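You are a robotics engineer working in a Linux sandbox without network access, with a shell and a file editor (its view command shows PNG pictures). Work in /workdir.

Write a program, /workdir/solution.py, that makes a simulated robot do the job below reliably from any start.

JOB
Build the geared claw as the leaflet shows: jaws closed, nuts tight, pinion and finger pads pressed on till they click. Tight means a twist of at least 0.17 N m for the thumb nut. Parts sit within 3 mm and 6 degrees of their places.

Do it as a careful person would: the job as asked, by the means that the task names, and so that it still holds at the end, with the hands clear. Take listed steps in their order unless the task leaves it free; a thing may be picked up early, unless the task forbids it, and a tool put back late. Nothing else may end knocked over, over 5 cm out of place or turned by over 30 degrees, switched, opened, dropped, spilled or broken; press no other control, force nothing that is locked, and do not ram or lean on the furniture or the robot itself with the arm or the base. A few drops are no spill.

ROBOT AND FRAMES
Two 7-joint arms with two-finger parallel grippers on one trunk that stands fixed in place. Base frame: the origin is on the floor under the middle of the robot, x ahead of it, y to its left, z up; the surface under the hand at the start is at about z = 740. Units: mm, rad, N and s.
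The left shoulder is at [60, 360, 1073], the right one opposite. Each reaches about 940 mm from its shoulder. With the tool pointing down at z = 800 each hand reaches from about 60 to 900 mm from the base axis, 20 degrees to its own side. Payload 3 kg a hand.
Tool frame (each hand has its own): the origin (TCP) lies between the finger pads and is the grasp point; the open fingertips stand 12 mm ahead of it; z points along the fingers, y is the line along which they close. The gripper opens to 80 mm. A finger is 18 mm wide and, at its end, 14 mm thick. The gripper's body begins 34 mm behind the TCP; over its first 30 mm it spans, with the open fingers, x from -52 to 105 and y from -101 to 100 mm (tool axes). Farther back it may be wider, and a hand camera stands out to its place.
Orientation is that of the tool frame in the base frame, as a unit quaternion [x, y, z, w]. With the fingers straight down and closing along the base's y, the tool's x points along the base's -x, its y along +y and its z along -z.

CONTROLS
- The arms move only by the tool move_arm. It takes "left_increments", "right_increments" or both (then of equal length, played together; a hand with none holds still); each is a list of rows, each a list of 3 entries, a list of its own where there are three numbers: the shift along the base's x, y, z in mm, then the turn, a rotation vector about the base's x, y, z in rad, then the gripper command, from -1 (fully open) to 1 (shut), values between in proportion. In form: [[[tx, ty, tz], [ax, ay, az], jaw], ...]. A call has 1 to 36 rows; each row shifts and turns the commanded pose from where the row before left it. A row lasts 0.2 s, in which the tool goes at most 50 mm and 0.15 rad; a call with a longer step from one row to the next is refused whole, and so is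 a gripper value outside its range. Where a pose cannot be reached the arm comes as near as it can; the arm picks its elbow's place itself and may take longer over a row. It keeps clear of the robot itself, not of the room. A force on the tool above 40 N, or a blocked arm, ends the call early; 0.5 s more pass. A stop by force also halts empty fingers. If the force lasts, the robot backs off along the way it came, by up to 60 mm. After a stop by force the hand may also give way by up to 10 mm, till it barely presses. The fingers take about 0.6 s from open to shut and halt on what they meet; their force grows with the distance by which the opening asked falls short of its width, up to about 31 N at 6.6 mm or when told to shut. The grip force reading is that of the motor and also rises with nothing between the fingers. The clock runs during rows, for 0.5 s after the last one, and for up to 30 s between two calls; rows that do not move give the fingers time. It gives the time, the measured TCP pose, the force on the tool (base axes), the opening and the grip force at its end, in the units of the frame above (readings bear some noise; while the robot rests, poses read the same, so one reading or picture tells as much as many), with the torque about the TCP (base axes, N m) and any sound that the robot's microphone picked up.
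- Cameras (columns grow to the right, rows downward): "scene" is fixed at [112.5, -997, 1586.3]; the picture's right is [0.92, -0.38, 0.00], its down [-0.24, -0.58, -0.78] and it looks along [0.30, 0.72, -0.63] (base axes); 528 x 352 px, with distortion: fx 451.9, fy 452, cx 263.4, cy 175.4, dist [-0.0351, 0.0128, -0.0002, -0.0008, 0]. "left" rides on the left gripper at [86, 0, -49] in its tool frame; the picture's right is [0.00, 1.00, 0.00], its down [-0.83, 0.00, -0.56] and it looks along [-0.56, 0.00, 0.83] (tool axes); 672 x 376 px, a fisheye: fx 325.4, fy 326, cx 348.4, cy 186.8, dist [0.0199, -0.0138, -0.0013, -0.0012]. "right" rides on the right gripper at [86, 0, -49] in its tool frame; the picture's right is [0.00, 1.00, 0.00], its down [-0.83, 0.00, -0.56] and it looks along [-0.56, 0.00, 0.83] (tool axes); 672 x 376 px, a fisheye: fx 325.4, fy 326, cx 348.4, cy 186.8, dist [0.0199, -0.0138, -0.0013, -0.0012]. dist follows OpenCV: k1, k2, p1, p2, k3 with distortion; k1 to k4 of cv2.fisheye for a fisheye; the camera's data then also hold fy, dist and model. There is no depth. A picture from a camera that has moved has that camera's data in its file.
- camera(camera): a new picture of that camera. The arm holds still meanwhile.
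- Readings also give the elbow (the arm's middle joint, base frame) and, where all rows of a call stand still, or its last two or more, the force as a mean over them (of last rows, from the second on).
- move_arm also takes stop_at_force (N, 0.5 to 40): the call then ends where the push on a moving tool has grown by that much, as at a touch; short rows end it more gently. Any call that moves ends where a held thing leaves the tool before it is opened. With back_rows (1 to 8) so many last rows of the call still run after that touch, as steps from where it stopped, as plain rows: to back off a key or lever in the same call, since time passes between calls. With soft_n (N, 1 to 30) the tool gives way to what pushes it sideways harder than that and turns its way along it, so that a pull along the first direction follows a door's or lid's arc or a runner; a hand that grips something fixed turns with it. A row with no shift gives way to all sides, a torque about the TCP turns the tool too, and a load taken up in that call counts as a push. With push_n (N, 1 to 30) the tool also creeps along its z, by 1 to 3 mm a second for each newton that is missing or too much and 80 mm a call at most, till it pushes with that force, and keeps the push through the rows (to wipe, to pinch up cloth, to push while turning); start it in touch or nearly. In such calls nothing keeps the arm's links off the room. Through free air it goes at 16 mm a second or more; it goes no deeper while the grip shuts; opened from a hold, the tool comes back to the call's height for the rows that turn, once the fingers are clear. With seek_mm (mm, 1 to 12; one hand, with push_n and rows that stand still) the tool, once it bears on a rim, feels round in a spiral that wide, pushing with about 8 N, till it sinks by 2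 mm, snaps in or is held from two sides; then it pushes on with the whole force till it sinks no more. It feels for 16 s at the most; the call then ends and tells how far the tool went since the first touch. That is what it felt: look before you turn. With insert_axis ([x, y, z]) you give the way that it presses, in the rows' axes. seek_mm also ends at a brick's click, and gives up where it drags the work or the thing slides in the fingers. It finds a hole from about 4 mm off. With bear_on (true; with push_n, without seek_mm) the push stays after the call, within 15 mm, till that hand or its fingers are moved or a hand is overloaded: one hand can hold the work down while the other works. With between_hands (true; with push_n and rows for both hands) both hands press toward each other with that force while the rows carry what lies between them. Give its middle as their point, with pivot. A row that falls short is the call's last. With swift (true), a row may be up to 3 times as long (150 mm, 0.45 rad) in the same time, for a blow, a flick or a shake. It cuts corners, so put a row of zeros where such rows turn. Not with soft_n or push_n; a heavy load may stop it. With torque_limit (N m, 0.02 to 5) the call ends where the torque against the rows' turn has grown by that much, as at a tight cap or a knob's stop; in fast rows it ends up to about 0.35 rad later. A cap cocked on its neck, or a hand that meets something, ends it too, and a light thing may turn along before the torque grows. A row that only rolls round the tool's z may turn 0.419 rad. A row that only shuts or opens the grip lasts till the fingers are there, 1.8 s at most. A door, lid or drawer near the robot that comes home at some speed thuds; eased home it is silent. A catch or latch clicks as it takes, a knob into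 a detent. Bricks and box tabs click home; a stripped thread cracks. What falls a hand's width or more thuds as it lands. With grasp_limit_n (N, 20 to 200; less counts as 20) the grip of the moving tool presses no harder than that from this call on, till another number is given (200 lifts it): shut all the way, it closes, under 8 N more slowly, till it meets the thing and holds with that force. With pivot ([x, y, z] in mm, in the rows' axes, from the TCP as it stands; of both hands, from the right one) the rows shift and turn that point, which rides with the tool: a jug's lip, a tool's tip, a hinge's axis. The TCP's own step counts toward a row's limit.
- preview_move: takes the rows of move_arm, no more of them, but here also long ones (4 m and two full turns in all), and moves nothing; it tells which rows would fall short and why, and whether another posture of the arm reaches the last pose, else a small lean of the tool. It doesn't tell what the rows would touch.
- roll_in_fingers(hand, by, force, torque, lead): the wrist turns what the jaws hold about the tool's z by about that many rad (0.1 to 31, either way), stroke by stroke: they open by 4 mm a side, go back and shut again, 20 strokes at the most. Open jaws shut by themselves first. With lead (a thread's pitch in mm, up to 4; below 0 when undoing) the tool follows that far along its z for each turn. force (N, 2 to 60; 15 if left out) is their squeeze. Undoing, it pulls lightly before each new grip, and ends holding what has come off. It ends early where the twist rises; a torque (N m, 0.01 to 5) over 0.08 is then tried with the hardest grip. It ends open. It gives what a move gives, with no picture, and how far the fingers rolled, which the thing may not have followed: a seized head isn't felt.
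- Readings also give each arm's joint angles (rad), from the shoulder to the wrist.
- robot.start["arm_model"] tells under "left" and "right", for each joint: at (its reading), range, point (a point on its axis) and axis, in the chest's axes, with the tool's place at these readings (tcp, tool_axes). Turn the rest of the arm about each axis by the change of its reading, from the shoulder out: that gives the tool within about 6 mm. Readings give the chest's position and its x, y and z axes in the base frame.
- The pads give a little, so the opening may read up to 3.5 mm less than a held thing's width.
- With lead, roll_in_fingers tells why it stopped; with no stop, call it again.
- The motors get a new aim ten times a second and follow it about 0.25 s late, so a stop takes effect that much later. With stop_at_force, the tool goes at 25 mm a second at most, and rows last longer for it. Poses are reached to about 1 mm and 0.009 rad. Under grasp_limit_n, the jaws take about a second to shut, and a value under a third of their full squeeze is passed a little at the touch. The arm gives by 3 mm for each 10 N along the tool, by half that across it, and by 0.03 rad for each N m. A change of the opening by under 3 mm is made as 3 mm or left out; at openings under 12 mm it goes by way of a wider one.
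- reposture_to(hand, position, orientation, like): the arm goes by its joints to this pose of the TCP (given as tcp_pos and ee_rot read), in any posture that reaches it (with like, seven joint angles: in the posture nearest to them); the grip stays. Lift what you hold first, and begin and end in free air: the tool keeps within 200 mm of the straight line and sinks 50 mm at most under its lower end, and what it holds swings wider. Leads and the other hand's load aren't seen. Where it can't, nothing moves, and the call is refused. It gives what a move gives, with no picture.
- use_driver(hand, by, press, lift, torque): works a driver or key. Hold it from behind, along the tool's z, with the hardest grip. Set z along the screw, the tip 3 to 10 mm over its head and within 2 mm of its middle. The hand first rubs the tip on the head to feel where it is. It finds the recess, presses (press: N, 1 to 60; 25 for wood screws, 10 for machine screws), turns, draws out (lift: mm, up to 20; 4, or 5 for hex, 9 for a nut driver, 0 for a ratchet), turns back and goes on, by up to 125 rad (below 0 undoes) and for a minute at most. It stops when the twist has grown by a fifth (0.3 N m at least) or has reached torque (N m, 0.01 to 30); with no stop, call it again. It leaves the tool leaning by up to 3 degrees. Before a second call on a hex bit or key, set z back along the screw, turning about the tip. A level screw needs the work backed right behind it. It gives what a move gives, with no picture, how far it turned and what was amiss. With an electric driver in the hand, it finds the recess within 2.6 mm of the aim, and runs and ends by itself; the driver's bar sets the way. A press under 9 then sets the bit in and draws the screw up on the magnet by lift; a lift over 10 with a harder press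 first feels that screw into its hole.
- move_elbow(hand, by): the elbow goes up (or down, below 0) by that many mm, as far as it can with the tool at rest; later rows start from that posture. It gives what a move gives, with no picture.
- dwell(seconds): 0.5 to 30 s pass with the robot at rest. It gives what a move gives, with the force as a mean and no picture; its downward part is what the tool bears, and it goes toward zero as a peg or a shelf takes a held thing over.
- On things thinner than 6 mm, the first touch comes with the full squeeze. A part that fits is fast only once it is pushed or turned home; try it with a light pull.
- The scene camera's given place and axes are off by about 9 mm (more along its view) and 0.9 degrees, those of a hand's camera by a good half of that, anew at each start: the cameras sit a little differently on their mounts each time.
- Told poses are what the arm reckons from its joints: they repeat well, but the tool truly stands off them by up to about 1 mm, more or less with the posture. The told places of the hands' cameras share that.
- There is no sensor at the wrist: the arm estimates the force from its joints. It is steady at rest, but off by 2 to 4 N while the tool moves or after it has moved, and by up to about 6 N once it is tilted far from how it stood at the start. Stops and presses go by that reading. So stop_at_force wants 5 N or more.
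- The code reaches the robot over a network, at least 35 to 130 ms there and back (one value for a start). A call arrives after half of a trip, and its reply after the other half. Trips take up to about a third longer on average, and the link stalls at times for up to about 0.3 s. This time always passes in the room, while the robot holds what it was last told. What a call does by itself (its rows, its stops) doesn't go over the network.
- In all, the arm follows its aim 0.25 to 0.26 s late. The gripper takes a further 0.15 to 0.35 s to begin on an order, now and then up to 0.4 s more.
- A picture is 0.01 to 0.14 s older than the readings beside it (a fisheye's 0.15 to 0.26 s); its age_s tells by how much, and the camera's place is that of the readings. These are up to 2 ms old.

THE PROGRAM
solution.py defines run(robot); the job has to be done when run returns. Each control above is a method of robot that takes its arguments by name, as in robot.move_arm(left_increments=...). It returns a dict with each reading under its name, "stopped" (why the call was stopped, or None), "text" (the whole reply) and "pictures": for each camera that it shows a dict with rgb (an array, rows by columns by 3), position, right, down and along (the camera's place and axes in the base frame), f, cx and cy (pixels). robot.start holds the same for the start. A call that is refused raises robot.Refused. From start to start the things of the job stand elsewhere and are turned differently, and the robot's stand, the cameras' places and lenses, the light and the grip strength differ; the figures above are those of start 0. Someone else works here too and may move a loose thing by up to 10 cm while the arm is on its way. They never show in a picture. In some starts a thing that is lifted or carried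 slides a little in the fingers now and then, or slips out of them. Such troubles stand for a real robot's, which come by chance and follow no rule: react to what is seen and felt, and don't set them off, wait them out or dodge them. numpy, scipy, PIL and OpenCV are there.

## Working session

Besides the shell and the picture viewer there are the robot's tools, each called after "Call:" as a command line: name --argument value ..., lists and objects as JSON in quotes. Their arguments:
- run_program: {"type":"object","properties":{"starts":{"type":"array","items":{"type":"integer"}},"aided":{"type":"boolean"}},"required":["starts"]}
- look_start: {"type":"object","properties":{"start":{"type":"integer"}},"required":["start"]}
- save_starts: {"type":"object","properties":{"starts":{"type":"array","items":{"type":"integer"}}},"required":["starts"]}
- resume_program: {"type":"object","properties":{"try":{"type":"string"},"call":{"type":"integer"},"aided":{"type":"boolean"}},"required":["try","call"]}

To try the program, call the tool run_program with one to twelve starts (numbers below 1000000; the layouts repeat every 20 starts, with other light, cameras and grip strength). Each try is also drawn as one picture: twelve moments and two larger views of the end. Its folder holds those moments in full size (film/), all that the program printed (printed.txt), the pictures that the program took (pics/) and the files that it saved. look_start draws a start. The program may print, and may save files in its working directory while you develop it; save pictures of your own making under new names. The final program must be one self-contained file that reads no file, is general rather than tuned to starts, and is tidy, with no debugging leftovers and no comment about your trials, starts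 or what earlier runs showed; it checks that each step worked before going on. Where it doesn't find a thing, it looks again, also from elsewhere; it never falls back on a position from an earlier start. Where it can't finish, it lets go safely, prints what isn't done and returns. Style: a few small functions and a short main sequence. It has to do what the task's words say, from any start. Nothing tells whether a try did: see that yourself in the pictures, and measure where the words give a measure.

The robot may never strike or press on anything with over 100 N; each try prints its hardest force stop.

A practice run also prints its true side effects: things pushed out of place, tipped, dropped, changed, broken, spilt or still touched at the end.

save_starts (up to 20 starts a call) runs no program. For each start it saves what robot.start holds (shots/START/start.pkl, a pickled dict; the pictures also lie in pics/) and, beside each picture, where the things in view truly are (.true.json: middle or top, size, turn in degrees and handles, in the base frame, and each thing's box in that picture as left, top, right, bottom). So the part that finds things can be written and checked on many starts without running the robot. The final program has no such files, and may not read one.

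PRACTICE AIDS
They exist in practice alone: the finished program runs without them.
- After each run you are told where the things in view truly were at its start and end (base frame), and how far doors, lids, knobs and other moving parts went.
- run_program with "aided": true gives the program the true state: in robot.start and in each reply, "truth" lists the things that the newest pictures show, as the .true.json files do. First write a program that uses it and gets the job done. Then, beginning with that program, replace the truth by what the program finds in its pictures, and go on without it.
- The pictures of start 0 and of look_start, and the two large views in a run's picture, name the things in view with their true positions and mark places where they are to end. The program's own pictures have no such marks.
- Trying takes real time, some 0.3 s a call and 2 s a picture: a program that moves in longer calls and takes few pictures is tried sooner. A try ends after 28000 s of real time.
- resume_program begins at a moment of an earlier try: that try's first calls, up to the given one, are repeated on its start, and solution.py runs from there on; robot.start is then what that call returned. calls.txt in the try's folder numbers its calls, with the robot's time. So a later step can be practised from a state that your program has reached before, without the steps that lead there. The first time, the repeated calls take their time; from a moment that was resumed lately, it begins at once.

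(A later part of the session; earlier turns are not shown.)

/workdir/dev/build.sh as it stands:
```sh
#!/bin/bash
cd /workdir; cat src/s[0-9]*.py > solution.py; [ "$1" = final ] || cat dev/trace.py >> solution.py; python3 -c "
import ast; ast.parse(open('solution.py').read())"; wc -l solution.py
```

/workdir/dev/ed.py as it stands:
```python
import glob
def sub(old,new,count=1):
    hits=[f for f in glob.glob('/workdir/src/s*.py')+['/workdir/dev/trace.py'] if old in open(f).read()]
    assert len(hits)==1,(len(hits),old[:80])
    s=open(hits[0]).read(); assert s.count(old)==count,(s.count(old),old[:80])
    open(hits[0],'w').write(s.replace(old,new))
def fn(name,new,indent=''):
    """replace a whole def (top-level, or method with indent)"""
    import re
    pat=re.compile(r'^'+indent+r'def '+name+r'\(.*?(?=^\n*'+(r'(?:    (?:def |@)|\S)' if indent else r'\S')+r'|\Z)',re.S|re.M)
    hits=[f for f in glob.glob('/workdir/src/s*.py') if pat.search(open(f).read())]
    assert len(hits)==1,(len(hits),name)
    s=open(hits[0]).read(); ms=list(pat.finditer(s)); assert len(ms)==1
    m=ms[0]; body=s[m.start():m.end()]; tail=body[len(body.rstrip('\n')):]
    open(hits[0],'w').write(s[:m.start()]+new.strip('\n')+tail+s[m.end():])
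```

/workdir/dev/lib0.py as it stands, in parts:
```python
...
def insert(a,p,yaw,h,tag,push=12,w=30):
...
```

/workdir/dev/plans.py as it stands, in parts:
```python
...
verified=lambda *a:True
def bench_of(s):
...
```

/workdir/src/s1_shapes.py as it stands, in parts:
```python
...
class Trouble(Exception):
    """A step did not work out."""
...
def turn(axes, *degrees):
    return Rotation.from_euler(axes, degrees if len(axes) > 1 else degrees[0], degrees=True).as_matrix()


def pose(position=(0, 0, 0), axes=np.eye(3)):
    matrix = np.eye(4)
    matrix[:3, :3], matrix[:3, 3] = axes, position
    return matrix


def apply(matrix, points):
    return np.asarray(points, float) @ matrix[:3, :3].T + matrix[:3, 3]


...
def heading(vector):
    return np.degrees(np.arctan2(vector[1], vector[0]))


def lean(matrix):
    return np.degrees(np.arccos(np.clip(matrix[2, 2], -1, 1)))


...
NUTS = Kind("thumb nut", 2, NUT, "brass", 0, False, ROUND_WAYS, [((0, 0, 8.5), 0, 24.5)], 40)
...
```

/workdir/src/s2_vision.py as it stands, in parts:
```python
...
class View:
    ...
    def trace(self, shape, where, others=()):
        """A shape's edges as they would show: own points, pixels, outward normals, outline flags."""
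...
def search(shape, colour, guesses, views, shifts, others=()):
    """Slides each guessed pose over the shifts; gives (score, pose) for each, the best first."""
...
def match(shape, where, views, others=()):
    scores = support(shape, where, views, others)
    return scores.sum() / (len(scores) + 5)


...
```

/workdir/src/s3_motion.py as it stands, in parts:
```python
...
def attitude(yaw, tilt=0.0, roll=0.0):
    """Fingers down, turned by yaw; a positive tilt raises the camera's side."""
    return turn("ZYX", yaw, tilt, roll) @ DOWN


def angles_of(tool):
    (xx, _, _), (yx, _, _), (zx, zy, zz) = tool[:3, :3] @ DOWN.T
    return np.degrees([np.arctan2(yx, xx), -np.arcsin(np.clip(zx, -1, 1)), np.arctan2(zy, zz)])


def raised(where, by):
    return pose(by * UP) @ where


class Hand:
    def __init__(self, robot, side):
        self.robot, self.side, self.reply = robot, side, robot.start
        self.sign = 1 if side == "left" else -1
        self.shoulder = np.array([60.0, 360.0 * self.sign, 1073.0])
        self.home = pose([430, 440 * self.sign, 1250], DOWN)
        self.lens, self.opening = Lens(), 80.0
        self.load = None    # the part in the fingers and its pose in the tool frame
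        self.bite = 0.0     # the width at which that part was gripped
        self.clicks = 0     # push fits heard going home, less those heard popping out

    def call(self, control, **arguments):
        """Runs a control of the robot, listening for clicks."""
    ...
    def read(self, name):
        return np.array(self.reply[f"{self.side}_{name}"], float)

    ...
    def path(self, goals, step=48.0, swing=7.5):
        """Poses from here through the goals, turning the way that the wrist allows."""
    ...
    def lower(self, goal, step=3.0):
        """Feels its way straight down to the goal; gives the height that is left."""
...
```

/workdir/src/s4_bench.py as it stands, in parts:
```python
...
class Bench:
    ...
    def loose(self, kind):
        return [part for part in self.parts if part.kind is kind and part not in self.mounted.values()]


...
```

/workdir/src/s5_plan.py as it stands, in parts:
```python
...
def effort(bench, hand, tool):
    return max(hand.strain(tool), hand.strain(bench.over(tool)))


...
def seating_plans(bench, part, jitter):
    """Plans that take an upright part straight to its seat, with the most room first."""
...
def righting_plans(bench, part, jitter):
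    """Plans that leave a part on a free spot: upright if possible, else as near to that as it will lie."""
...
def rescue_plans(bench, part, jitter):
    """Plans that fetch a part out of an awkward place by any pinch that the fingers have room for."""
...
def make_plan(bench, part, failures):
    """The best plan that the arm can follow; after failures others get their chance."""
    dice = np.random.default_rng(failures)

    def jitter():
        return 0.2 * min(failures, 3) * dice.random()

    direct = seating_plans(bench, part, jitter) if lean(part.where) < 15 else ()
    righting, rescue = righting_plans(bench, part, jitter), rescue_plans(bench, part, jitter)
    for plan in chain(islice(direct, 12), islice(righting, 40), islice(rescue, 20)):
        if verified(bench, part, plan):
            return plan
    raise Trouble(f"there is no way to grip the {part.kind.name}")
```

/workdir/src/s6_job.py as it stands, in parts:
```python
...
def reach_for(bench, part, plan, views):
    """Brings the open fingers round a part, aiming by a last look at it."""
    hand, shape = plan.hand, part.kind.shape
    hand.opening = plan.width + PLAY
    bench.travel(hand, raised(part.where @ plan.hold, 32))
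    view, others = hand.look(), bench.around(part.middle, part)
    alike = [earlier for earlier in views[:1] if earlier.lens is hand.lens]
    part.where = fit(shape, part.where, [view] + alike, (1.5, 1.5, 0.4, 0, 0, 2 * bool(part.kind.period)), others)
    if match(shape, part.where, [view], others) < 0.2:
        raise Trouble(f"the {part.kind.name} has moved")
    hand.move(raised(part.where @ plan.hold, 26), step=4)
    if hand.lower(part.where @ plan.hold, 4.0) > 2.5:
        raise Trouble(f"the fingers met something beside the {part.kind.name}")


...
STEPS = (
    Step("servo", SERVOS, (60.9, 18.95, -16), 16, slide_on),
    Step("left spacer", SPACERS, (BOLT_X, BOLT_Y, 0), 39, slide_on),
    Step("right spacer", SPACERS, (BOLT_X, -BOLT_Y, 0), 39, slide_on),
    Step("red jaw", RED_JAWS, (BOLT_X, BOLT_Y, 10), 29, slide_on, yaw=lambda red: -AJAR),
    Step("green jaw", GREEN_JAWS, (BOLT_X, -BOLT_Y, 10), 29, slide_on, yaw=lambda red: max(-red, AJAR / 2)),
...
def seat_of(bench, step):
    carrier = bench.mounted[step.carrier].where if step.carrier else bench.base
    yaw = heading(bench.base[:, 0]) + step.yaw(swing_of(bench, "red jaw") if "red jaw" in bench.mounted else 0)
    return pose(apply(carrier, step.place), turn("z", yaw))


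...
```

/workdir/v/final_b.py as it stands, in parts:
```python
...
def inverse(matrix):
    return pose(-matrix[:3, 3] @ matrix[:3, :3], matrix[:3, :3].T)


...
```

```bash
cd /workdir && cat dev/noisy.py; python3 - <<'E'
import glob,re,numpy as np
# bearing statistics of joint 1 in all traced runs
for side in 'rl':
    J=[]
    for f in glob.glob('/workdir/runs/0[23]*/joints.txt'):
        for l in open(f):
            m=re.match(r'\d+ [\d.]+ \w+ (.) \[(.*?)\] \[(.*?)\] \[(.*?)\]',l)
            if m and m[1]==side:
                p=np.array(m[2].split(','),float); q=np.array(m[3].split(','),float)
                if p[2]<800: J.append((abs(q[0]),f[14:26],*p))
    J.sort(reverse=True); seen=set()
    for j in J:
        if j[1] not in seen and j[0]>1.35: seen.add(j[1]); print(side,j)
E
```

```text
src=open('/workdir/dev/plans.py').read().split("if __name__")[0]; exec(src)
_rp=rescue_plans; USED=[]
def rescue_plans(*a):
    for p in _rp(*a): USED.append(1); yield p
for seed in map(int,sys.argv[1:]):
  for s in range(20):
    rng=np.random.default_rng(seed*100+s)
    b=bench_of(s); o=''; t0=time.time()
    b.leaflet=pose(rng.uniform(-1,1,3)*[4,8,0])@b.leaflet; b.leaflet[:3,:3]=turn('z',rng.uniform(-1.5,1.5))@b.leaflet[:3,:3]
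    for p in b.parts:
        c=pose(p.middle); w=rng.uniform(-1,1,6)*[1.2,1.2,1.5,0,0,0]
        if 7<lean(p.where)<173: w[3:]=rng.uniform(-4,4,3)
        p.where=c@nudge(w)@inverse(c)@p.where
    for step in STEPS:
        seat=seat_of(b,step)
        if not b.loose(step.kind): o+=' ?'; b.parts.append(Part(step.kind,seat)); b.mounted[step.name]=b.parts[-1]; continue
        part=min(b.loose(step.kind), key=lambda part: np.linalg.norm(part.middle - seat[:3, 3])); oo=''
        for k in range(5):
            USED.clear()
            try: part.seat=seat; p=make_plan(b,part,k//3)
            except Trouble: oo+='FAIL'; break
            b.busy=p.hand; g=min((apply(inverse(p.hold),gr[0]) for gr in part.kind.grips),key=np.linalg.norm)
            oo+=p.hand.side[0].upper() if p.seats else f"{'RESCUE'*bool(USED)}{p.hand.side[0]}(l{lean(part.where):.0f},t{angles_of(part.where@p.hold)[1]:.0f},x{g[0]:.0f},z{g[2]:.0f}>l{lean(p.target):.0f})"
            part.where=p.target
            if p.seats: break
            if lean(p.target)<56: part.where=plainest(part.kind,resting(part.kind.shape,np.r_[part.middle[:2],754],turn('z',heading(p.target[:,0]))))
        else: oo+='ENDLESS'
        if len(oo)>1: o+=' '+step.kind.name[:3]+':'+oo
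        part.where=seat; b.mounted[step.name]=part
    print(seed,s,o,round(time.time()-t0),flush=True)
r (np.float64(2.857), '020_start97/', np.float64(502.5), np.float64(2.2), np.float64(796.9))
r (np.float64(2.236), '023_start119', np.float64(305.5), np.float64(-18.4), np.float64(769.3))
r (np.float64(2.234), '030_start179', np.float64(305.6), np.float64(-18.4), np.float64(770.4))
r (np.float64(2.217), '034_start184', np.float64(243.7), np.float64(167.5), np.float64(788.6))
r (np.float64(2.19), '029_start162', np.float64(311.2), np.float64(30.8), np.float64(771.6))
r (np.float64(2.185), '033_start182', np.float64(311.3), np.float64(29.0), np.float64(770.4))
r (np.float64(2.173), '029_start164', np.float64(244.3), np.float64(164.0), np.float64(788.4))
r (np.float64(2.147), '020_start95/', np.float64(361.7), np.float64(120.5), np.float64(784.7))
r (np.float64(2.11), '028_start150', np.float64(356.7), np.float64(11.7), np.float64(769.8))
r (np.float64(2.0), '020_start96/', np.float64(421.8), np.float64(172.2), np.float64(784.9))
r (np.float64(1.826), '032_start172', np.float64(388.8), np.float64(70.1), np.float64(773.9))
r (np.float64(1.604), '030_start169', np.float64(312.3), np.float64(110.5), np.float64(797.3))
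r (np.float64(1.585), '032_start169', np.float64(312.9), np.float64(109.8), np.float64(796.0))
r (np.float64(1.358), '028_start155', np.float64(390.6), np.float64(94.8), np.float64(794.3))
r (np.float64(1.356), '029_start153', np.float64(311.1), np.float64(10.4), np.float64(799.6))
r (np.float64(1.356), '028_start153', np.float64(350.1), np.float64(70.7), np.float64(775.7))
l (np.float64(2.375), '020_start93/', np.float64(337.1), np.float64(63.9), np.float64(794.3))
l (np.float64(2.211), '023_start114', np.float64(306.5), np.float64(-21.2), np.float64(771.0))
l (np.float64(2.21), '030_start174', np.float64(305.0), np.float64(-22.3), np.float64(769.8))
l (np.float64(1.868), '020_start96/', np.float64(416.7), np.float64(-94.9), np.float64(779.8))
l (np.float64(1.857), '032_start172', np.float64(312.6), np.float64(-292.1), np.float64(788.6))
l (np.float64(1.805), '032_start169', np.float64(386.4), np.float64(-110.5), np.float64(770.2))
l (np.float64(1.676), '033_start183', np.float64(507.2), np.float64(-21.7), np.float64(770.9))
l (np.float64(1.676), '029_start163', np.float64(506.3), np.float64(-20.9), np.float64(769.4))
l (np.float64(1.597), '030_start167', np.float64(347.7), np.float64(-183.3), np.float64(796.2))
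l (np.float64(1.58), '034_start187', np.float64(346.8), np.float64(-183.0), np.float64(795.8))
l (np.float64(1.559), '029_start164', np.float64(354.4), np.float64(-239.4), np.float64(775.5))
l (np.float64(1.55), '030_start172', np.float64(312.7), np.float64(-291.7), np.float64(782.9))
l (np.float64(1.473), '034_start184', np.float64(397.6), np.float64(-191.8), np.float64(795.2))
l (np.float64(1.47), '028_start155', np.float64(299.5), np.float64(-305.3), np.float64(795.3))
l (np.float64(1.464), '030_start179', np.float64(355.1), np.float64(-238.9), np.float64(775.8))
l (np.float64(1.4), '028_start150', np.float64(359.2), np.float64(10.1), np.float64(796.5))
l (np.float64(1.389), '028_start147', np.float64(346.5), np.float64(-183.3), np.float64(768.8))
l (np.float64(1.382), '030_start169', np.float64(355.0), np.float64(-190.4), np.float64(776.0))
l (np.float64(1.379), '028_start153', np.float64(314.2), np.float64(-211.9), np.float64(769.0))
```

```bash
cd /workdir && cat > /tmp/w.py <<'E'
exec(open('/workdir/dev/off.py').read())
import re
out=[]
for f in glob.glob('/workdir/runs/0[23]*/trace.txt'):
    for l in open(f):
        m=re.search(r'make_plan (\w+) seats=(\w+) pick\((.*?)\|\[(.*?)\]\) e([\d.]+) place\((.*?)\|\[(.*?)\]\)',l)
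        if m:
            sign=1 if m[1]=='left' else -1
            for p,a in ((m[3],m[4]),(m[6],m[7])):
                T=pose(np.array(p.split(','),float),attitude(*np.array(a.split(),float)))
                fl=T[:3,3]-207*T[:3,2]-[60,360*sign,1073]
                out.append((round(-sign*heading(fl),1),f[14:26],m[1][0],p,a,fl.round().tolist()))
out.sort(reverse=True)
for o in out[:24]: print(o)
E
python3 /tmp/w.py | sed 's/np.float64//'; (python3 dev/noisy.py 1 > /tmp/n1.txt &  python3 dev/noisy.py 2 > /tmp/n2.txt; wait); cat /tmp/n1.txt | cut -c1-250
```

```text
((84.3), '030_start179', 'r', '257.8,39.3,756.8', '167.  50.  -0.', [43.0, 435.0, -183.0])
((84.3), '023_start119', 'r', '257.7,39.5,756.6', '167.  50.   0.', [43.0, 435.0, -183.0])
((83.0), '034_start184', 'r', '243.5,166.7,756.7', ' -0. -35.   0.', [65.0, 527.0, -147.0])
((80.2), '029_start164', 'r', '243.4,164.5,756.7', ' 30. -35.   0.', [81.0, 465.0, -147.0])
((80.1), '034_start184', 'r', '244.0,165.2,756.6', ' 30. -35.   0.', [81.0, 466.0, -147.0])
((80.1), '029_start164', 'r', '243.8,164.2,756.8', ' 30. -35.  -0.', [81.0, 465.0, -147.0])
((78.6), '032_start169', 'r', '305.3,113.1,770.4', '159.  46.  -0.', [106.0, 526.0, -159.0])
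((78.3), '030_start169', 'r', '306.1,112.2,770.6', '160.  45.  -0.', [109.0, 522.0, -156.0])
((77.2), '032_start172', 'l', '312.2,-292.4,756.6', '  2. -30.  -0.', [149.0, -656.0, -137.0])
((77.2), '030_start172', 'l', '312.2,-292.1,756.6', '  1. -30.   0.', [149.0, -654.0, -137.0])
((76.4), '023_start114', 'r', '310.1,-17.8,769.9', '150.  55.  -0.', [103.0, 427.0, -184.0])
((76.0), '029_start164', 'r', '361.0,202.9,771.1', '160.  49.   0.', [154.0, 616.0, -166.0])
((76.0), '029_start164', 'r', '361.0,202.9,771.1', '160.  49.   0.', [154.0, 616.0, -166.0])
((73.6), '028_start150', 'r', '352.0,70.3,770.6', '160.  50.   0.', [143.0, 485.0, -169.0])
((72.1), '020_start95/', 'r', '368.4,124.7,770.5', '180.  47.  -0.', [157.0, 485.0, -161.0])
((72.0), '030_start174', 'l', '306.0,-21.6,769.8', ' 20. -34.   0.', [137.0, -421.0, -132.0])
((71.8), '023_start114', 'l', '306.7,-20.9,769.9', ' 20. -34.   0.', [138.0, -420.0, -131.0])
((71.3), '029_start162', 'r', '311.1,30.1,771.9', ' -0. -35.  -0.', [132.0, 390.0, -132.0])
((71.2), '033_start182', 'r', '311.1,29.3,771.5', ' -0. -35.  -0.', [132.0, 389.0, -132.0])
((71.2), '023_start114', 'r', '291.4,302.7,757.3', '90.  5. -0.', [231.0, 681.0, -109.0])
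((70.7), '030_start174', 'r', '291.2,301.7,758.2', '90. -0.  0.', [231.0, 662.0, -108.0])
((70.2), '033_start180', 'l', '263.7,-207.1,755.2', '-180.   -0.    0.', [204.0, -567.0, -111.0])
((70.2), '029_start160', 'l', '264.2,-208.3,756.0', '180.  -0.   0.', [204.0, -568.0, -110.0])
((70.2), '028_start155', 'l', '299.7,-306.0,769.3', '150.  -0.   0.', [240.0, -666.0, -97.0])
1 0  ser:l(l0,t-0,x0,z4>l0)L 8
1 1  6
1 2  thu:r(l56,t-4,x4,z6>l30)R 9
1 3  ser:l(l0,t10,x1,z-3>l0)L thu:l(l88,t48,x-0,z10>l6)L thu:r(l46,t-5,x-4,z6>l6)R 8
1 4  ser:l(l0,t-0,x-0,z-3>l0)L thu:r(l180,t50,x-8,z10>l96)r(l96,t51,x0,z6>l20)R 12
1 5  fin:r(l0,t5,x0,z10>l0)R 9
1 6  ser:r(l0,t-0,x-0,z-3>l0)R thu:l(l0,t-0,x-4,z8>l0)L 10
1 7  7
1 8  thu:l(l42,t-12,x-4,z6>l0)L 7
1 9  thu:l(l89,t-11,x0,z8>l90)r(l90,t45,x0,z6>l20)R 9
1 10  thu:r(l180,t-10,x0,z10>l180)l(l180,t50,x-8,z10>l96)l(l96,t51,x-0,z6>l20)L 13
1 11  spa:l(l88,t-3,x0,z8>l40)L 7
1 12  thu:l(l91,t51,x0,z8>l6)R 10
1 13  ser:r(l0,t-0,x-0,z-1>l0)R 6
1 14  spa:r(l60,t20,x8,z8>l6)R thu:r(l180,t-0,x0,z10>l180)l(l180,t50,x-8,z10>l96)l(l96,t51,x0,z6>l20)L 16
1 15  6
1 16  8
1 17  9
1 18  thu:r(l62,t-18,x0,z12>l7)R 13
1 19  thu:r(l93,t48,x0,z10>l12)R 10
```

```bash
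cd /workdir && cat > /tmp/w.py <<'E'
import re,glob,numpy as np
out=[]
for f in glob.glob('/workdir/runs/0[23]*/trace.txt'):
    if int(f[14:17])<23: continue
    z=None
    for l in open(f):
        m=re.search(r'make_plan (\w+) seats=(\w+) pick\((.*?)\|\[(.*?)\]\)',l)
        if m: pz=float(m[3].split(',')[2]); a=m[4]; seats=m[2]
        m=re.search(r"move_arm . \{'stop_at_force': 7\} \[(.*?)\] F \[.*?\] w [\d.]+(.*)",l)
        if m: z=float(m[1].split(',')[2]); st='stopped' in m[2]
        m=re.search(r'===== (.*) \d+ call',l)
        if m: step=m[1]
        m=re.search(r'reach_for refit \[(.*?)\]',l)
        if m: out.append((round(z-pz-float(m[1].split()[2]),1),f[14:26],step,a,seats,st))
out.sort(reverse=True)
print(len(out),np.percentile([o[0] for o in out],[1,10,50,90,99]))
for o in out[:16]: print(o)
E
python3 /tmp/w.py
```

```text
638 [-1.  -0.6 -0.1  0.5  0.9]
(2.5, '034_start184', 'right thumb nut', ' 30. -35.   0.', 'False', False)
(2.3, '029_start164', 'right thumb nut', ' 30. -35.   0.', 'False', False)
(1.0, '031_start160', 'bridge', '96. -1.  4.', 'False', False)
(1.0, '028_start153', 'red finger pad', '-105.    0.   -0.', 'True', False)
(0.9, '034_start185', 'pinion', '52. -0. -0.', 'True', False)
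(0.9, '032_start169', 'right thumb nut', '-121.   51.   -0.', 'False', False)
(0.9, '032_start167', 'right spacer', '90. -0.  0.', 'True', False)
(0.9, '030_start171', 'green jaw', '12. -0.  0.', 'True', False)
(0.9, '029_start163', 'green finger pad', '-135.    0.   -0.', 'True', False)
(0.9, '028_start155', 'right thumb nut', '150.  -0.   0.', 'True', False)
(0.9, '028_start150', 'servo', '-144.    0.    0.', 'True', False)
(0.8, '033_start182', 'bridge', '-90.  -0.  -0.', 'True', False)
(0.8, '033_start181', 'right thumb nut', '-0.  0.  0.', 'True', False)
(0.8, '033_start180', 'red jaw', '-12.  -0.   0.', 'True', False)
(0.8, '032_start169', 'red finger pad', '-105.    0.   -0.', 'True', False)
(0.8, '032_start167', 'pinion', '144.  -0.   0.', 'True', False)
```

```bash
cd /workdir && cat > /tmp/e.py <<'E'
import sys; sys.path.insert(0,'/workdir/dev')
from ed import *
sub('''    if hand.lower(part.where @ plan.hold, 4.0) > 2.5:
        raise Trouble(f"the fingers met something beside the {part.kind.name}")
''','''    if hand.lower(part.where @ plan.hold, 4.0) > 1.8:
        hand.balked.append(hand.tool)
        raise Trouble(f"the fingers do not get down beside the {part.kind.name}")
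''')
sub('''less those heard popping out
''','''less those heard popping out
        self.balked = []    # poses from which the fingers got no further down
''')
sub('''    direct = seating_plans(bench, part, jitter) if lean(part.where) < 15 else ()
    righting, rescue = righting_plans(bench, part, jitter), rescue_plans(bench, part, jitter)
    for plan in chain(islice(direct, 12), islice(righting, 40), islice(rescue, 20)):
        if verified(bench, part, plan):
            return plan
''','''    def untried(plan):
        gaps = (np.abs(tool - part.where @ plan.hold) for tool in plan.hand.balked)
        return all(gap[:, 3].max() > 10 or gap[:, :3].max() > 0.7 for gap in gaps)

    direct = seating_plans(bench, part, jitter) if lean(part.where) < 15 else ()
    righting, rescue = righting_plans(bench, part, jitter), rescue_plans(bench, part, jitter)
    for plans, count in ((direct, 12), (righting, 40), (rescue, 20)):
        for plan in islice(filter(untried, plans), count):
            if verified(bench, part, plan):
                return plan
''')
E
python3 /tmp/e.py; cat > /tmp/w.py <<'E'
src=open('/workdir/dev/plans.py').read().split("if __name__")[0]; exec(src)
b=bench_of(4)
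part=[p for p in b.loose(NUTS) if lean(p.where)>150][0]; part.seat=seat_of(b,STEPS[7])
part.where=pose([246.8,166.8,753.4],turn('y',180))
for f in range(5):
    p=make_plan(b,part,f); t=part.where@p.hold
    print(p.hand.side,t[:3,3],angles_of(t),effort(b,p.hand,t),lean(p.target),apply(inverse(p.hold),NUTS.grips[0][0])); p.hand.balked.append(raised(t,2.5))
E
python3 /tmp/w.py; sed -n 1,40p dev/plans.py
```

```text
left [245.02 165.02 757.46] [-135.   50.    0.] 0.9664114015174898 95.99999999999999 [-8.  0. 10.]
right [244.62 168.06 757.46] [150.  50.  -0.] 0.33118505751872074 96.0 [-8. -0. 10.]
right [244.37 166.15 757.46] [-165.   50.    0.] 0.940352315253271 96.0 [-8. -0. 10.]
right [246.05 166.36 754.86] [30. -5. -0.] 0.5898887821387359 180.0 [ 0.  0. 10.]
right [246.8 166.8 754.9] [-135.    0.    0.] 0.755339238472994 179.99999914622634 [ 0. -0. 10.]
exec(open('/workdir/dev/off.py').read())
import json
K={'micro servo':SERVOS,'nylon spacer':SPACERS,'thumb nut':NUTS,'finger pad':PADS,'white pinion':PINIONS,'bridge plate':BRIDGES,'red jaw':RED_JAWS,'green jaw':GREEN_JAWS}
class R: start={}
TIP,LAY=pickle.load(open('/workdir/dev/tipped.pkl','rb'))
verified=lambda *a:True
def bench_of(s):
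    T={}
    for f in glob.glob(f'/workdir/shots/{s}/pics/*.true.json'):
        j=json.load(open(f)); j=j if isinstance(j,list) else j.get('things',j)
        for t in j: T[t['name'],tuple(t['centre'])]=t
    b=Bench(R); T=LAY.get(s) or list(T.values())
    c=[t for t in T if t['name']=='claw base'][0]['centre']; b.base=b.board=pose([c[0],c[1],778])
    lf=([t for t in T if 'leaflet' in t['name']]+[dict(yaw=-90,centre=[c[0]+290,c[1],873])])[0]; ax=turn('z',lf['yaw']+90)@turn('y',27)
    b.leaflet=pose(np.array(lf['centre'])+[-30,0,0]-ax@[0,0,148],ax)
    for t in T:
        if t['name'] in K:
            k=K[t['name']]; ax=turn('z',t['yaw']+90)@turn('y',t['tilt'])
            b.parts.append(Part(k,TIP.get((s,t['name'],tuple(t['centre'])),plainest(k,pose(np.array(t['centre'])-ax@k.shape.middle,ax)))))
    return b
if __name__=='__main__':
  for s in map(int,sys.argv[1:]):
    b=bench_of(s); o=''; t0=time.time()
    for step in STEPS:
        seat=seat_of(b,step)
        if not b.loose(step.kind): o+=' ?'; b.parts.append(Part(step.kind,seat)); b.mounted[step.name]=b.parts[-1]; continue
        part=min(b.loose(step.kind), key=lambda part: np.linalg.norm(part.middle - seat[:3, 3])); o+=' '+step.kind.name[:3]+':'
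        for k in range(5):
            try: part.seat=seat; p=make_plan(b,part,k//3)
            except Trouble: o+='FAIL'; break
            e=max(effort(b,p.hand,part.where@p.hold),effort(b,p.hand,p.target@p.hold)); b.busy=p.hand
            o+=p.hand.side[0].upper() if p.seats else f"{p.hand.side[0]}(l{lean(part.where):.0f},t{angles_of(part.where@p.hold)[1]:.0f}>{angles_of(p.target@p.hold)[1]:.0f},l{lean(p.target):.0f})"
            if e>.9: o+='!'
            part.where=p.target
            if p.seats: break
            if lean(p.target)<50: part.where=plainest(part.kind,resting(part.kind.shape,np.r_[part.middle[:2],754],turn('z',heading(p.target[:,0]))))
        part.where=seat; b.mounted[step.name]=part
    print(s,o,round(time.time()-t0))
```

```bash
cd /workdir && grep -n "balked" src/*.py && dev/build.sh final && python3 - <<'E'
import ast,re
s=open('/workdir/solution.py').read(); t=ast.parse(s)
print('long lines',[i+1 for i,l in enumerate(s.split('\n')) if len(l)>120])
names=set()
for n in ast.walk(t):
    if isinstance(n,(ast.FunctionDef,ast.ClassDef)): names.add(n.name)
    elif isinstance(n,ast.Name) and isinstance(n.ctx,ast.Store): names.add(n.id)
    elif isinstance(n,ast.Attribute) and isinstance(n.ctx,ast.Store): names.add(n.attr)
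    elif isinstance(n,ast.alias): names.add((n.asname or n.name))
    elif isinstance(n,ast.arg): names.add(n.arg)
print('once',[n for n in names if len(re.findall(r'\b'+re.escape(n)+r'\b',s))<2])
for f in ast.walk(t):
    if isinstance(f,ast.FunctionDef):
        st={n.id for n in ast.walk(f) if isinstance(n,ast.Name) and isinstance(n.ctx,ast.Store)}|{a.arg for a in f.args.args}
        ld={n.id for n in ast.walk(f) if isinstance(n,ast.Name) and isinstance(n.ctx,ast.Load)}
        u=st-ld-{'_','self'}
        if u: print('unused in',f.name,u)
        if f.end_lineno-f.lineno>28: print('long',f.name,f.end_lineno-f.lineno)
print(re.findall(r'open\(|pickle|truth|start \d|trial',s))
E
```

```text
src/s3_motion.py:32:        self.balked = []    # poses from which the fingers got no further down
src/s5_plan.py:184:        gaps = (np.abs(tool - part.where @ plan.hold) for tool in plan.hand.balked)
src/s6_job.py:17:        hand.balked.append(hand.tool)
1641 solution.py
long lines []
once ['run']
long fit 30
long recognise 31
[]
```

Call:
run_program --starts '[188,189,190,191,192,193,194,195,196,197]'

```text
start 188: the program ran to its end; ended at 1338 s after 384 calls; force stops 0; side effects: none; picture: runs/036_start188/film.png
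truly, at the start (base frame, mm): micro servo middle [479.0, 133.0, 770.0], turned -138.0 degrees; bridge plate middle [405.0, -190.0, 765.0], turned -90.0 degrees; red jaw middle [546.0, 220.0, 771.0], turned -90.0 degrees; nylon spacer middle [680.0, 168.0, 745.0], turned -163.0 degrees; green jaw middle [546.0, -160.0, 771.0], turned -90.0 degrees; nylon spacer middle [552.0, 288.0, 759.0], turned 176.0 degrees; white pinion middle [590.0, -80.0, 764.0], turned -90.0 degrees; thumb nut middle [644.0, 55.0, 760.0], turned 129.0 degrees; finger pad middle [625.0, -24.0, 761.0], turned -26.0 degrees; thumb nut middle [321.0, 3.0, 750.0], turned -67.0 degrees; finger pad middle [453.0, 179.0, 761.0], turned 96.0 degrees; claw base middle [520.0, 30.0, 786.0], turned -90.0 degrees; claw project board middle [490.0, 30.0, 751.0], turned -90.0 degrees
truly, at the end (base frame, mm): micro servo middle [583.0, 50.0, 778.0], turned -90.0 degrees; bridge plate middle [539.0, 31.0, 801.0], turned -90.0 degrees; red jaw middle [506.0, 54.0, 798.0], turned -89.0 degrees; green jaw middle [506.0, 7.0, 798.0], turned -90.0 degrees; white pinion middle [583.0, 55.0, 798.0], turned -151.0 degrees; thumb nut middle [540.0, 55.0, 811.0], turned 44.0 degrees; finger pad middle [454.0, 21.0, 805.0], turned -115.0 degrees; thumb nut middle [540.0, 7.0, 811.0], turned 88.0 degrees; finger pad middle [454.0, 39.0, 805.0], turned 13.0 degrees
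The claw is built.

start 189: the program ran to its end; ended at 1684 s after 494 calls; force stops 0; side effects: none; picture: runs/036_start189/film.png
truly, at the start (base frame, mm): micro servo middle [551.0, 128.0, 770.0], turned 159.0 degrees; bridge plate middle [355.0, -190.0, 765.0], turned -90.0 degrees; red jaw middle [496.0, 220.0, 771.0], turned -90.0 degrees; nylon spacer middle [261.0, 138.0, 745.0], turned -46.0 degrees; green jaw middle [496.0, -160.0, 771.0], turned -90.0 degrees; nylon spacer middle [305.0, 105.0, 759.0], turned -86.0 degrees; white pinion middle [325.0, -6.0, 764.0], turned 158.0 degrees; thumb nut middle [345.0, -94.0, 760.0], turned 49.0 degrees; finger pad middle [408.0, 174.0, 761.0], turned -129.0 degrees; thumb nut middle [614.0, 132.0, 752.0], turned 87.0 degrees; finger pad middle [492.0, 129.0, 761.0], turned 59.0 degrees; claw base middle [470.0, 30.0, 786.0], turned -90.0 degrees; geared claw leaflet middle [739.0, 30.0, 873.0], turned -90.0 degrees; claw project board middle [440.0, 30.0, 751.0], turned -90.0 degrees
truly, at the end (base frame, mm): micro servo middle [530.0, 49.0, 778.0], turned -91.0 degrees; bridge plate middle [488.0, 30.0, 801.0], turned -90.0 degrees; red jaw middle [454.0, 54.0, 798.0], turned -91.0 degrees; green jaw middle [454.0, 6.0, 798.0], turned -91.0 degrees; nylon spacer middle [489.0, 54.0, 783.0], turned -88.0 degrees; white pinion middle [530.0, 54.0, 798.0], turned -54.0 degrees; thumb nut middle [488.0, 6.0, 811.0], turned -8.0 degrees; finger pad middle [402.0, 22.0, 805.0], turned -102.0 degrees; thumb nut middle [488.0, 54.0, 811.0], turned 176.0 degrees; finger pad middle [402.0, 40.0, 805.0], turned -17.0 degrees
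left thumb nut: it has slipped out of the fingers
right thumb nut: the thumb nut has moved
red finger pad: it has slid too far in the fingers
The claw is built.

start 190: the program ran to its end; ended at 1554 s after 440 calls; force stops 0; side effects: none; picture: runs/036_start190/film.png
truly, at the start (base frame, mm): micro servo middle [617.0, 65.0, 770.0], turned -143.0 degrees; bridge plate middle [405.0, -290.0, 765.0], turned -90.0 degrees; red jaw middle [546.0, 120.0, 771.0], turned -90.0 degrees; nylon spacer middle [343.0, 16.0, 759.0], turned 14.0 degrees; green jaw middle [546.0, -260.0, 771.0], turned -90.0 degrees; nylon spacer middle [346.0, 57.0, 759.0], turned 67.0 degrees; white pinion middle [376.0, -109.0, 764.0], turned 89.0 degrees; thumb nut middle [316.0, -334.0, 746.0], turned 44.0 degrees; finger pad middle [633.0, -103.0, 761.0], turned 77.0 degrees; thumb nut middle [678.0, -162.0, 746.0], turned -162.0 degrees; finger pad middle [440.0, 45.0, 761.0], turned 90.0 degrees; claw base middle [520.0, -70.0, 786.0], turned -90.0 degrees; claw project board middle [490.0, -70.0, 751.0], turned -90.0 degrees
truly, at the end (base frame, mm): bridge plate middle [540.0, -69.0, 801.0], turned -90.0 degrees; red jaw middle [507.0, -46.0, 798.0], turned -89.0 degrees; green jaw middle [506.0, -93.0, 798.0], turned -91.0 degrees; nylon spacer middle [540.0, -93.0, 783.0], turned 66.0 degrees; white pinion middle [583.0, -45.0, 798.0], turned 178.0 degrees; thumb nut middle [540.0, -93.0, 811.0], turned -130.0 degrees; finger pad middle [454.0, -78.0, 805.0], turned 163.0 degrees; thumb nut middle [540.0, -45.0, 811.0], turned 46.0 degrees; finger pad middle [454.0, -61.0, 805.0], turned 120.0 degrees
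servo: it has slipped out of the fingers
The claw is built.

start 191: the program ran to its end; ended at 1391 s after 418 calls; force stops 0; side effects: none; picture: runs/036_start191/film.png
truly, at the start (base frame, mm): micro servo middle [670.0, 17.0, 770.0], turned 175.0 degrees; bridge plate middle [455.0, -290.0, 765.0], turned -90.0 degrees; red jaw middle [596.0, 120.0, 771.0], turned -90.0 degrees; nylon spacer middle [716.0, 147.0, 750.0], turned -85.0 degrees; green jaw middle [596.0, -260.0, 771.0], turned -90.0 degrees; nylon spacer middle [507.0, 214.0, 759.0], turned -145.0 degrees; white pinion middle [640.0, -180.0, 764.0], turned -90.0 degrees; thumb nut middle [498.0, -249.0, 760.0], turned 46.0 degrees; finger pad middle [681.0, -104.0, 761.0], turned 139.0 degrees; thumb nut middle [417.0, -88.0, 760.0], turned -152.0 degrees; finger pad middle [520.0, 49.0, 761.0], turned -156.0 degrees; claw base middle [570.0, -70.0, 786.0], turned -90.0 degrees; claw project board middle [540.0, -70.0, 751.0], turned -90.0 degrees
truly, at the end (base frame, mm): bridge plate middle [590.0, -70.0, 801.0], turned -91.0 degrees; red jaw middle [557.0, -47.0, 798.0], turned -89.0 degrees; green jaw middle [556.0, -94.0, 798.0], turned -91.0 degrees; nylon spacer middle [590.0, -94.0, 783.0], turned -146.0 degrees; white pinion middle [633.0, -46.0, 798.0], turned -150.0 degrees; thumb nut middle [590.0, -94.0, 811.0], turned 23.0 degrees; finger pad middle [504.0, -79.0, 805.0], turned 57.0 degrees; thumb nut middle [590.0, -46.0, 811.0], turned -144.0 degrees; finger pad middle [505.0, -62.0, 805.0], turned -152.0 degrees
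bridge: it has slipped out of the fingers
The claw is built.

start 192: the program ran to its end; ended at 1372 s after 415 calls; force stops 0; side effects: none; picture: runs/036_start192/film.png
truly, at the start (base frame, mm): micro servo middle [562.0, 46.0, 770.0], turned 58.0 degrees; bridge plate middle [405.0, -290.0, 765.0], turned -90.0 degrees; red jaw middle [546.0, 120.0, 771.0], turned -90.0 degrees; nylon spacer middle [458.0, 168.0, 759.0], turned 65.0 degrees; green jaw middle [546.0, -260.0, 771.0], turned -90.0 degrees; nylon spacer middle [538.0, 231.0, 759.0], turned 171.0 degrees; white pinion middle [378.0, -94.0, 764.0], turned 101.0 degrees; thumb nut middle [317.0, -292.0, 752.0], turned -89.0 degrees; finger pad middle [510.0, 45.0, 761.0], turned 90.0 degrees; thumb nut middle [594.0, -323.0, 760.0], turned -85.0 degrees; finger pad middle [619.0, 65.0, 761.0], turned -101.0 degrees; claw base middle [520.0, -70.0, 786.0], turned -90.0 degrees; claw project board middle [490.0, -70.0, 751.0], turned -90.0 degrees; geared claw leaflet middle [801.0, -124.0, 873.0], turned -96.0 degrees
truly, at the end (base frame, mm): bridge plate middle [539.0, -70.0, 801.0], turned -89.0 degrees; red jaw middle [504.0, -47.0, 798.0], turned -89.0 degrees; green jaw middle [505.0, -95.0, 798.0], turned -89.0 degrees; white pinion middle [581.0, -46.0, 798.0], turned 90.0 degrees; thumb nut middle [539.0, -94.0, 811.0], turned 73.0 degrees; finger pad middle [453.0, -63.0, 805.0], turned 90.0 degrees; thumb nut middle [539.0, -46.0, 811.0], turned -79.0 degrees; finger pad middle [453.0, -81.0, 805.0], turned -69.0 degrees
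green jaw: it has slipped out of the fingers
right thumb nut: it has slipped out of the fingers
The claw is built.

start 193: the program ran to its end; ended at 1249 s after 362 calls; force stops 0; side effects: none; picture: runs/036_start193/film.png
truly, at the start (base frame, mm): micro servo middle [583.0, -100.0, 770.0], turned 59.0 degrees; bridge plate middle [355.0, -290.0, 765.0], turned -90.0 degrees; red jaw middle [496.0, 120.0, 771.0], turned -90.0 degrees; nylon spacer middle [494.0, 175.0, 759.0], turned -10.0 degrees; green jaw middle [496.0, -260.0, 771.0], turned -90.0 degrees; nylon spacer middle [257.0, -178.0, 745.0], turned -178.0 degrees; white pinion middle [438.0, -162.0, 764.0], turned 174.0 degrees; thumb nut middle [314.0, -212.0, 760.0], turned -170.0 degrees; finger pad middle [474.0, 65.0, 761.0], turned -86.0 degrees; thumb nut middle [492.0, -180.0, 760.0], turned -176.0 degrees; finger pad middle [579.0, -36.0, 761.0], turned -15.0 degrees; purple t-shirt middle [918.0, -400.0, 1085.0], its own corners (two of the hem, then the upper outer ends) [[969.0, -411.0, 1052.0], [963.0, -374.0, 1051.0], [891.0, -341.0, 1051.0], [924.0, -511.0, 1057.0]], the middle of its top edge [870.0, -413.0, 1051.0], 17% lying open; orange t-shirt middle [912.0, 351.0, 1085.0], its own corners (two of the hem, then the upper outer ends) [[885.0, 393.0, 1051.0], [922.0, 354.0, 1051.0], [888.0, 242.0, 1051.0], [878.0, 320.0, 1051.0]], the middle of its top edge [897.0, 329.0, 1120.0], 16% lying open; geared claw leaflet middle [774.0, -24.0, 873.0], turned -80.0 degrees; claw base middle [470.0, -70.0, 786.0], turned -90.0 degrees; claw project board middle [440.0, -70.0, 751.0], turned -90.0 degrees
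truly, at the end (base frame, mm): micro servo middle [532.0, -51.0, 778.0], turned -90.0 degrees; bridge plate middle [488.0, -71.0, 801.0], turned -90.0 degrees; red jaw middle [455.0, -46.0, 798.0], turned -90.0 degrees; green jaw middle [455.0, -93.0, 798.0], turned -91.0 degrees; white pinion middle [532.0, -46.0, 798.0], turned 120.0 degrees; thumb nut middle [489.0, -94.0, 811.0], turned -164.0 degrees; finger pad middle [403.0, -61.0, 805.0], turned -81.0 degrees; thumb nut middle [489.0, -46.0, 811.0], turned 134.0 degrees; finger pad middle [403.0, -77.0, 805.0], turned -75.0 degrees
The claw is built.

start 194: the program ran to its end; ended at 1692 s after 496 calls; force stops 0; side effects: none; picture: runs/036_start194/film.png
truly, at the start (base frame, mm): micro servo middle [401.0, 125.0, 770.0], turned -170.0 degrees; bridge plate middle [355.0, -240.0, 765.0], turned -90.0 degrees; red jaw middle [496.0, 170.0, 771.0], turned -90.0 degrees; nylon spacer middle [405.0, 181.0, 759.0], turned -142.0 degrees; green jaw middle [496.0, -210.0, 771.0], turned -90.0 degrees; nylon spacer middle [292.0, 298.0, 752.0], turned 149.0 degrees; white pinion middle [511.0, -115.0, 764.0], turned -98.0 degrees; thumb nut middle [629.0, -170.0, 746.0], turned 112.0 degrees; finger pad middle [396.0, 92.0, 761.0], turned -134.0 degrees; thumb nut middle [313.0, -86.0, 760.0], turned -79.0 degrees; finger pad middle [504.0, 74.0, 761.0], turned 125.0 degrees; geared claw leaflet middle [765.0, -74.0, 873.0], turned -94.0 degrees; purple t-shirt middle [918.0, -350.0, 1085.0], its own corners (two of the hem, then the upper outer ends) [[969.0, -361.0, 1052.0], [963.0, -324.0, 1051.0], [891.0, -291.0, 1051.0], [924.0, -461.0, 1057.0]], the middle of its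 top edge [870.0, -363.0, 1051.0], 17% lying open; claw base middle [470.0, -20.0, 786.0], turned -90.0 degrees; claw project board middle [440.0, -20.0, 751.0], turned -90.0 degrees; orange t-shirt middle [912.0, 401.0, 1085.0], its own corners (two of the hem, then the upper outer ends) [[885.0, 443.0, 1051.0], [922.0, 404.0, 1051.0], [888.0, 292.0, 1051.0], [878.0, 370.0, 1051.0]], the middle of its top edge [897.0, 379.0, 1120.0], 16% lying open
truly, at the end (base frame, mm): micro servo middle [532.0, 0.0, 778.0], turned -89.0 degrees; bridge plate middle [489.0, -20.0, 801.0], turned -89.0 degrees; red jaw middle [456.0, 4.0, 798.0], turned -89.0 degrees; green jaw middle [456.0, -44.0, 798.0], turned -90.0 degrees; white pinion middle [532.0, 5.0, 798.0], turned -120.0 degrees; thumb nut middle [490.0, -44.0, 811.0], turned -9.0 degrees; finger pad middle [404.0, -12.0, 805.0], turned -133.0 degrees; thumb nut middle [489.0, 4.0, 811.0], turned -130.0 degrees; finger pad middle [404.0, -29.0, 805.0], turned 115.0 degrees
left thumb nut: it has slipped out of the fingers
The claw is built.

start 195: the program ran to its end; ended at 1240 s after 343 calls; force stops 0; side effects: none; picture: runs/036_start195/film.png
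truly, at the start (base frame, mm): micro servo middle [580.0, 9.0, 770.0], turned 131.0 degrees; bridge plate middle [355.0, -240.0, 765.0], turned -90.0 degrees; red jaw middle [496.0, 170.0, 771.0], turned -90.0 degrees; nylon spacer middle [318.0, 319.0, 745.0], turned 174.0 degrees; green jaw middle [496.0, -210.0, 771.0], turned -90.0 degrees; nylon spacer middle [295.0, -132.0, 759.0], turned 13.0 degrees; white pinion middle [540.0, -130.0, 764.0], turned -90.0 degrees; thumb nut middle [310.0, 51.0, 760.0], turned 35.0 degrees; finger pad middle [491.0, 76.0, 761.0], turned -79.0 degrees; thumb nut middle [300.0, -306.0, 760.0], turned -36.0 degrees; finger pad middle [390.0, 95.0, 761.0], turned 90.0 degrees; geared claw leaflet middle [738.0, -34.0, 873.0], turned -96.0 degrees; purple t-shirt middle [918.0, -350.0, 1085.0], its own corners (two of the hem, then the upper outer ends) [[969.0, -361.0, 1052.0], [963.0, -324.0, 1051.0], [891.0, -291.0, 1051.0], [924.0, -461.0, 1057.0]], the middle of its top edge [870.0, -363.0, 1051.0], 17% lying open; claw base middle [470.0, -20.0, 786.0], turned -90.0 degrees; claw project board middle [440.0, -20.0, 751.0], turned -90.0 degrees; orange t-shirt middle [912.0, 401.0, 1085.0], its own corners (two of the hem, then the upper outer ends) [[885.0, 443.0, 1051.0], [922.0, 404.0, 1051.0], [888.0, 292.0, 1051.0], [878.0, 370.0, 1051.0]], the middle of its top edge [897.0, 379.0, 1120.0], 16% lying open
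truly, at the end (base frame, mm): micro servo middle [532.0, 0.0, 778.0], turned -90.0 degrees; bridge plate middle [489.0, -20.0, 801.0], turned -89.0 degrees; red jaw middle [456.0, 3.0, 798.0], turned -89.0 degrees; green jaw middle [455.0, -44.0, 798.0], turned -90.0 degrees; white pinion middle [532.0, 5.0, 798.0], turned -120.0 degrees; thumb nut middle [489.0, 4.0, 811.0], turned 40.0 degrees; finger pad middle [403.0, -29.0, 805.0], turned -109.0 degrees; thumb nut middle [490.0, -44.0, 811.0], turned 60.0 degrees; finger pad middle [404.0, -12.0, 805.0], turned 90.0 degrees
The claw is built.

start 196: the program ran to its end; ended at 1215 s after 354 calls; force stops 0; side effects: none; picture: runs/036_start196/film.png
truly, at the start (base frame, mm): micro servo middle [640.0, 140.0, 770.0], turned -90.0 degrees; bridge plate middle [455.0, -190.0, 765.0], turned -90.0 degrees; red jaw middle [596.0, 220.0, 771.0], turned -90.0 degrees; nylon spacer middle [529.0, 300.0, 759.0], turned 53.0 degrees; green jaw middle [596.0, -160.0, 771.0], turned -90.0 degrees; nylon spacer middle [406.0, 321.0, 759.0], turned 118.0 degrees; white pinion middle [640.0, -80.0, 764.0], turned -90.0 degrees; thumb nut middle [390.0, -32.0, 760.0], turned -25.0 degrees; finger pad middle [588.0, 150.0, 761.0], turned -142.0 degrees; thumb nut middle [416.0, 88.0, 760.0], turned 74.0 degrees; finger pad middle [528.0, 158.0, 761.0], turned 6.0 degrees; claw base middle [570.0, 30.0, 786.0], turned -90.0 degrees; claw project board middle [540.0, 30.0, 751.0], turned -90.0 degrees; geared claw leaflet middle [861.0, 21.0, 873.0], turned -86.0 degrees
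truly, at the end (base frame, mm): bridge plate middle [589.0, 30.0, 801.0], turned -90.0 degrees; red jaw middle [555.0, 53.0, 798.0], turned -90.0 degrees; green jaw middle [556.0, 6.0, 798.0], turned -91.0 degrees; white pinion middle [631.0, 54.0, 798.0], turned -150.0 degrees; thumb nut middle [589.0, 6.0, 811.0], turned -16.0 degrees; finger pad middle [504.0, 21.0, 805.0], turned -171.0 degrees; thumb nut middle [589.0, 54.0, 811.0], turned 42.0 degrees; finger pad middle [503.0, 38.0, 805.0], turned 5.0 degrees
right thumb nut: the thumb nut has moved
The claw is built.

start 197: the program ran to its end; ended at 1225 s after 356 calls; force stops 0; side effects: none; picture: runs/036_start197/film.png
truly, at the start (base frame, mm): micro servo middle [703.0, 119.0, 770.0], turned -13.0 degrees; bridge plate middle [555.0, -240.0, 765.0], turned -90.0 degrees; red jaw middle [696.0, 170.0, 771.0], turned -90.0 degrees; nylon spacer middle [612.0, 243.0, 759.0], turned 16.0 degrees; green jaw middle [696.0, -210.0, 771.0], turned -90.0 degrees; nylon spacer middle [482.0, 151.0, 759.0], turned -158.0 degrees; white pinion middle [740.0, -130.0, 764.0], turned -90.0 degrees; thumb nut middle [534.0, -148.0, 760.0], turned -25.0 degrees; finger pad middle [631.0, 114.0, 761.0], turned -85.0 degrees; thumb nut middle [457.0, -233.0, 746.0], turned 66.0 degrees; finger pad middle [778.0, 81.0, 761.0], turned 168.0 degrees; claw base middle [670.0, -20.0, 786.0], turned -90.0 degrees; claw project board middle [640.0, -20.0, 751.0], turned -90.0 degrees; geared claw leaflet middle [930.0, -65.0, 873.0], turned -88.0 degrees
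truly, at the end (base frame, mm): bridge plate middle [690.0, -19.0, 801.0], turned -90.0 degrees; red jaw middle [657.0, 5.0, 798.0], turned -90.0 degrees; green jaw middle [657.0, -43.0, 798.0], turned -90.0 degrees; white pinion middle [732.0, 6.0, 798.0], turned -90.0 degrees; thumb nut middle [690.0, 5.0, 811.0], turned -51.0 degrees; finger pad middle [604.0, -10.0, 805.0], turned -104.0 degrees; thumb nut middle [690.0, -43.0, 811.0], turned 43.0 degrees; finger pad middle [605.0, -28.0, 805.0], turned 78.0 degrees
red finger pad: it has slid too far in the fingers
The claw is built.
```

```bash
cd /workdir && ls runs/036_start188 runs/036_start188/film | head -40; cat > /tmp/m.py <<'E'
import numpy as np
# true end poses as reported by run 036: (name, x, y, z, turn)
R={188:"s583,50,778,-90 b539,31,801,-90 r506,54,798,-89 g506,7,798,-90 w583,55,798,-151 n540,55,811 p454,21,805 n540,7,811 p454,39,805",
189:"s530,49,778,-91 b488,30,801,-90 r454,54,798,-91 g454,6,798,-91 w530,54,798,-54 n488,6,811 p402,22,805 n488,54,811 p402,40,805",
190:"b540,-69,801,-90 r507,-46,798,-89 g506,-93,798,-91 w583,-45,798,178 n540,-93,811 p454,-78,805 n540,-45,811 p454,-61,805",
191:"b590,-70,801,-91 r557,-47,798,-89 g556,-94,798,-91 w633,-46,798,-150 n590,-94,811 p504,-79,805 n590,-46,811 p505,-62,805",
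192:"b539,-70,801,-89 r504,-47,798,-89 g505,-95,798,-89 w581,-46,798,90 n539,-94,811 p453,-63,805 n539,-46,811 p453,-81,805",
193:"s532,-51,778,-90 b488,-71,801,-90 r455,-46,798,-90 g455,-93,798,-91 w532,-46,798,120 n489,-94,811 p403,-61,805 n489,-46,811 p403,-77,805",
194:"s532,0,778,-89 b489,-20,801,-89 r456,4,798,-89 g456,-44,798,-90 w532,5,798,-120 n490,-44,811 p404,-12,805 n489,4,811 p404,-29,805",
195:"s532,0,778,-90 b489,-20,801,-89 r456,3,798,-89 g455,-44,798,-90 w532,5,798,-120 n489,4,811 p403,-29,805 n490,-44,811 p404,-12,805",
196:"b589,30,801,-90 r555,53,798,-90 g556,6,798,-91 w631,54,798,-150 n589,6,811 p504,21,805 n589,54,811 p503,38,805",
197:"b690,-19,801,-90 r657,5,798,-90 g657,-43,798,-90 w732,6,798,-90 n690,5,811 p604,-10,805 n690,-43,811 p605,-28,805"}
P=dict(s=[(42.4,19,778)],b=[(0,0,801)],r=[(-33.5,24,798)],g=[(-33.5,-24,798)],w=[(42.4,24.3,798)],n=[(0,24,811),(0,-24,811)],p=[(-85.5,9.2,805),(-85.5,-9.2,805)])
for s,t in R.items():
    T=[(k[0],np.array(k[1:].split(','),float)) for k in t.split()]
    mid=np.mean([v[:2] for k,v in T if k=='n'],0)
    e=[(min(np.linalg.norm(v[:3]-np.r_[mid,0]-q) for q in P[k]),k) for k,v in T]
    a=[(abs((v[3]+90+(15 if k=='w' else 180))%(30 if k=='w' else 360)-(15 if k=='w' else 180)),k) for k,v in T if len(v)>3]
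    print(s,'worst mm %.1f %s'%max(e),'worst deg %.0f %s'%max(a))
E
python3 /tmp/m.py
python3 - <<'E'
import cv2,numpy as np,glob,json
ims=[]
for s in range(188,198):
    f=sorted(glob.glob(f'/workdir/runs/036_start{s}/pics/*.png'))[-1]
    im=cv2.imread(f); im=cv2.resize(im,(504,282)); cv2.putText(im,str(s),(5,22),0,0.8,(0,255,255),2); ims.append(im)
ims+=[ims[0]*0]*2
cv2.imwrite('/workdir/v/end036.png',np.vstack([np.hstack(ims[i:i+3]) for i in range(0,12,3)]))
E
```

```text
runs/036_start188:
calls.txt
film
film.png
pics
printed.txt
solution.py

runs/036_start188/film:
00_0s.png
01_37s.png
02_81s.png
03_111s.png
04_176s.png
05_254s.png
06_318s.png
07_460s.png
08_663s.png
09_828s.png
10_1213s.png
11_1338s.png
188 worst mm 1.3 p worst deg 1 w
189 worst mm 1.3 p worst deg 6 w
190 worst mm 1.3 p worst deg 2 w
191 worst mm 1.3 p worst deg 1 r
192 worst mm 2.3 p worst deg 1 r
193 worst mm 2.3 p worst deg 1 g
194 worst mm 1.2 p worst deg 1 s
195 worst mm 1.2 p worst deg 1 r
196 worst mm 1.3 p worst deg 1 g
197 worst mm 0.8 w worst deg 0 w
```

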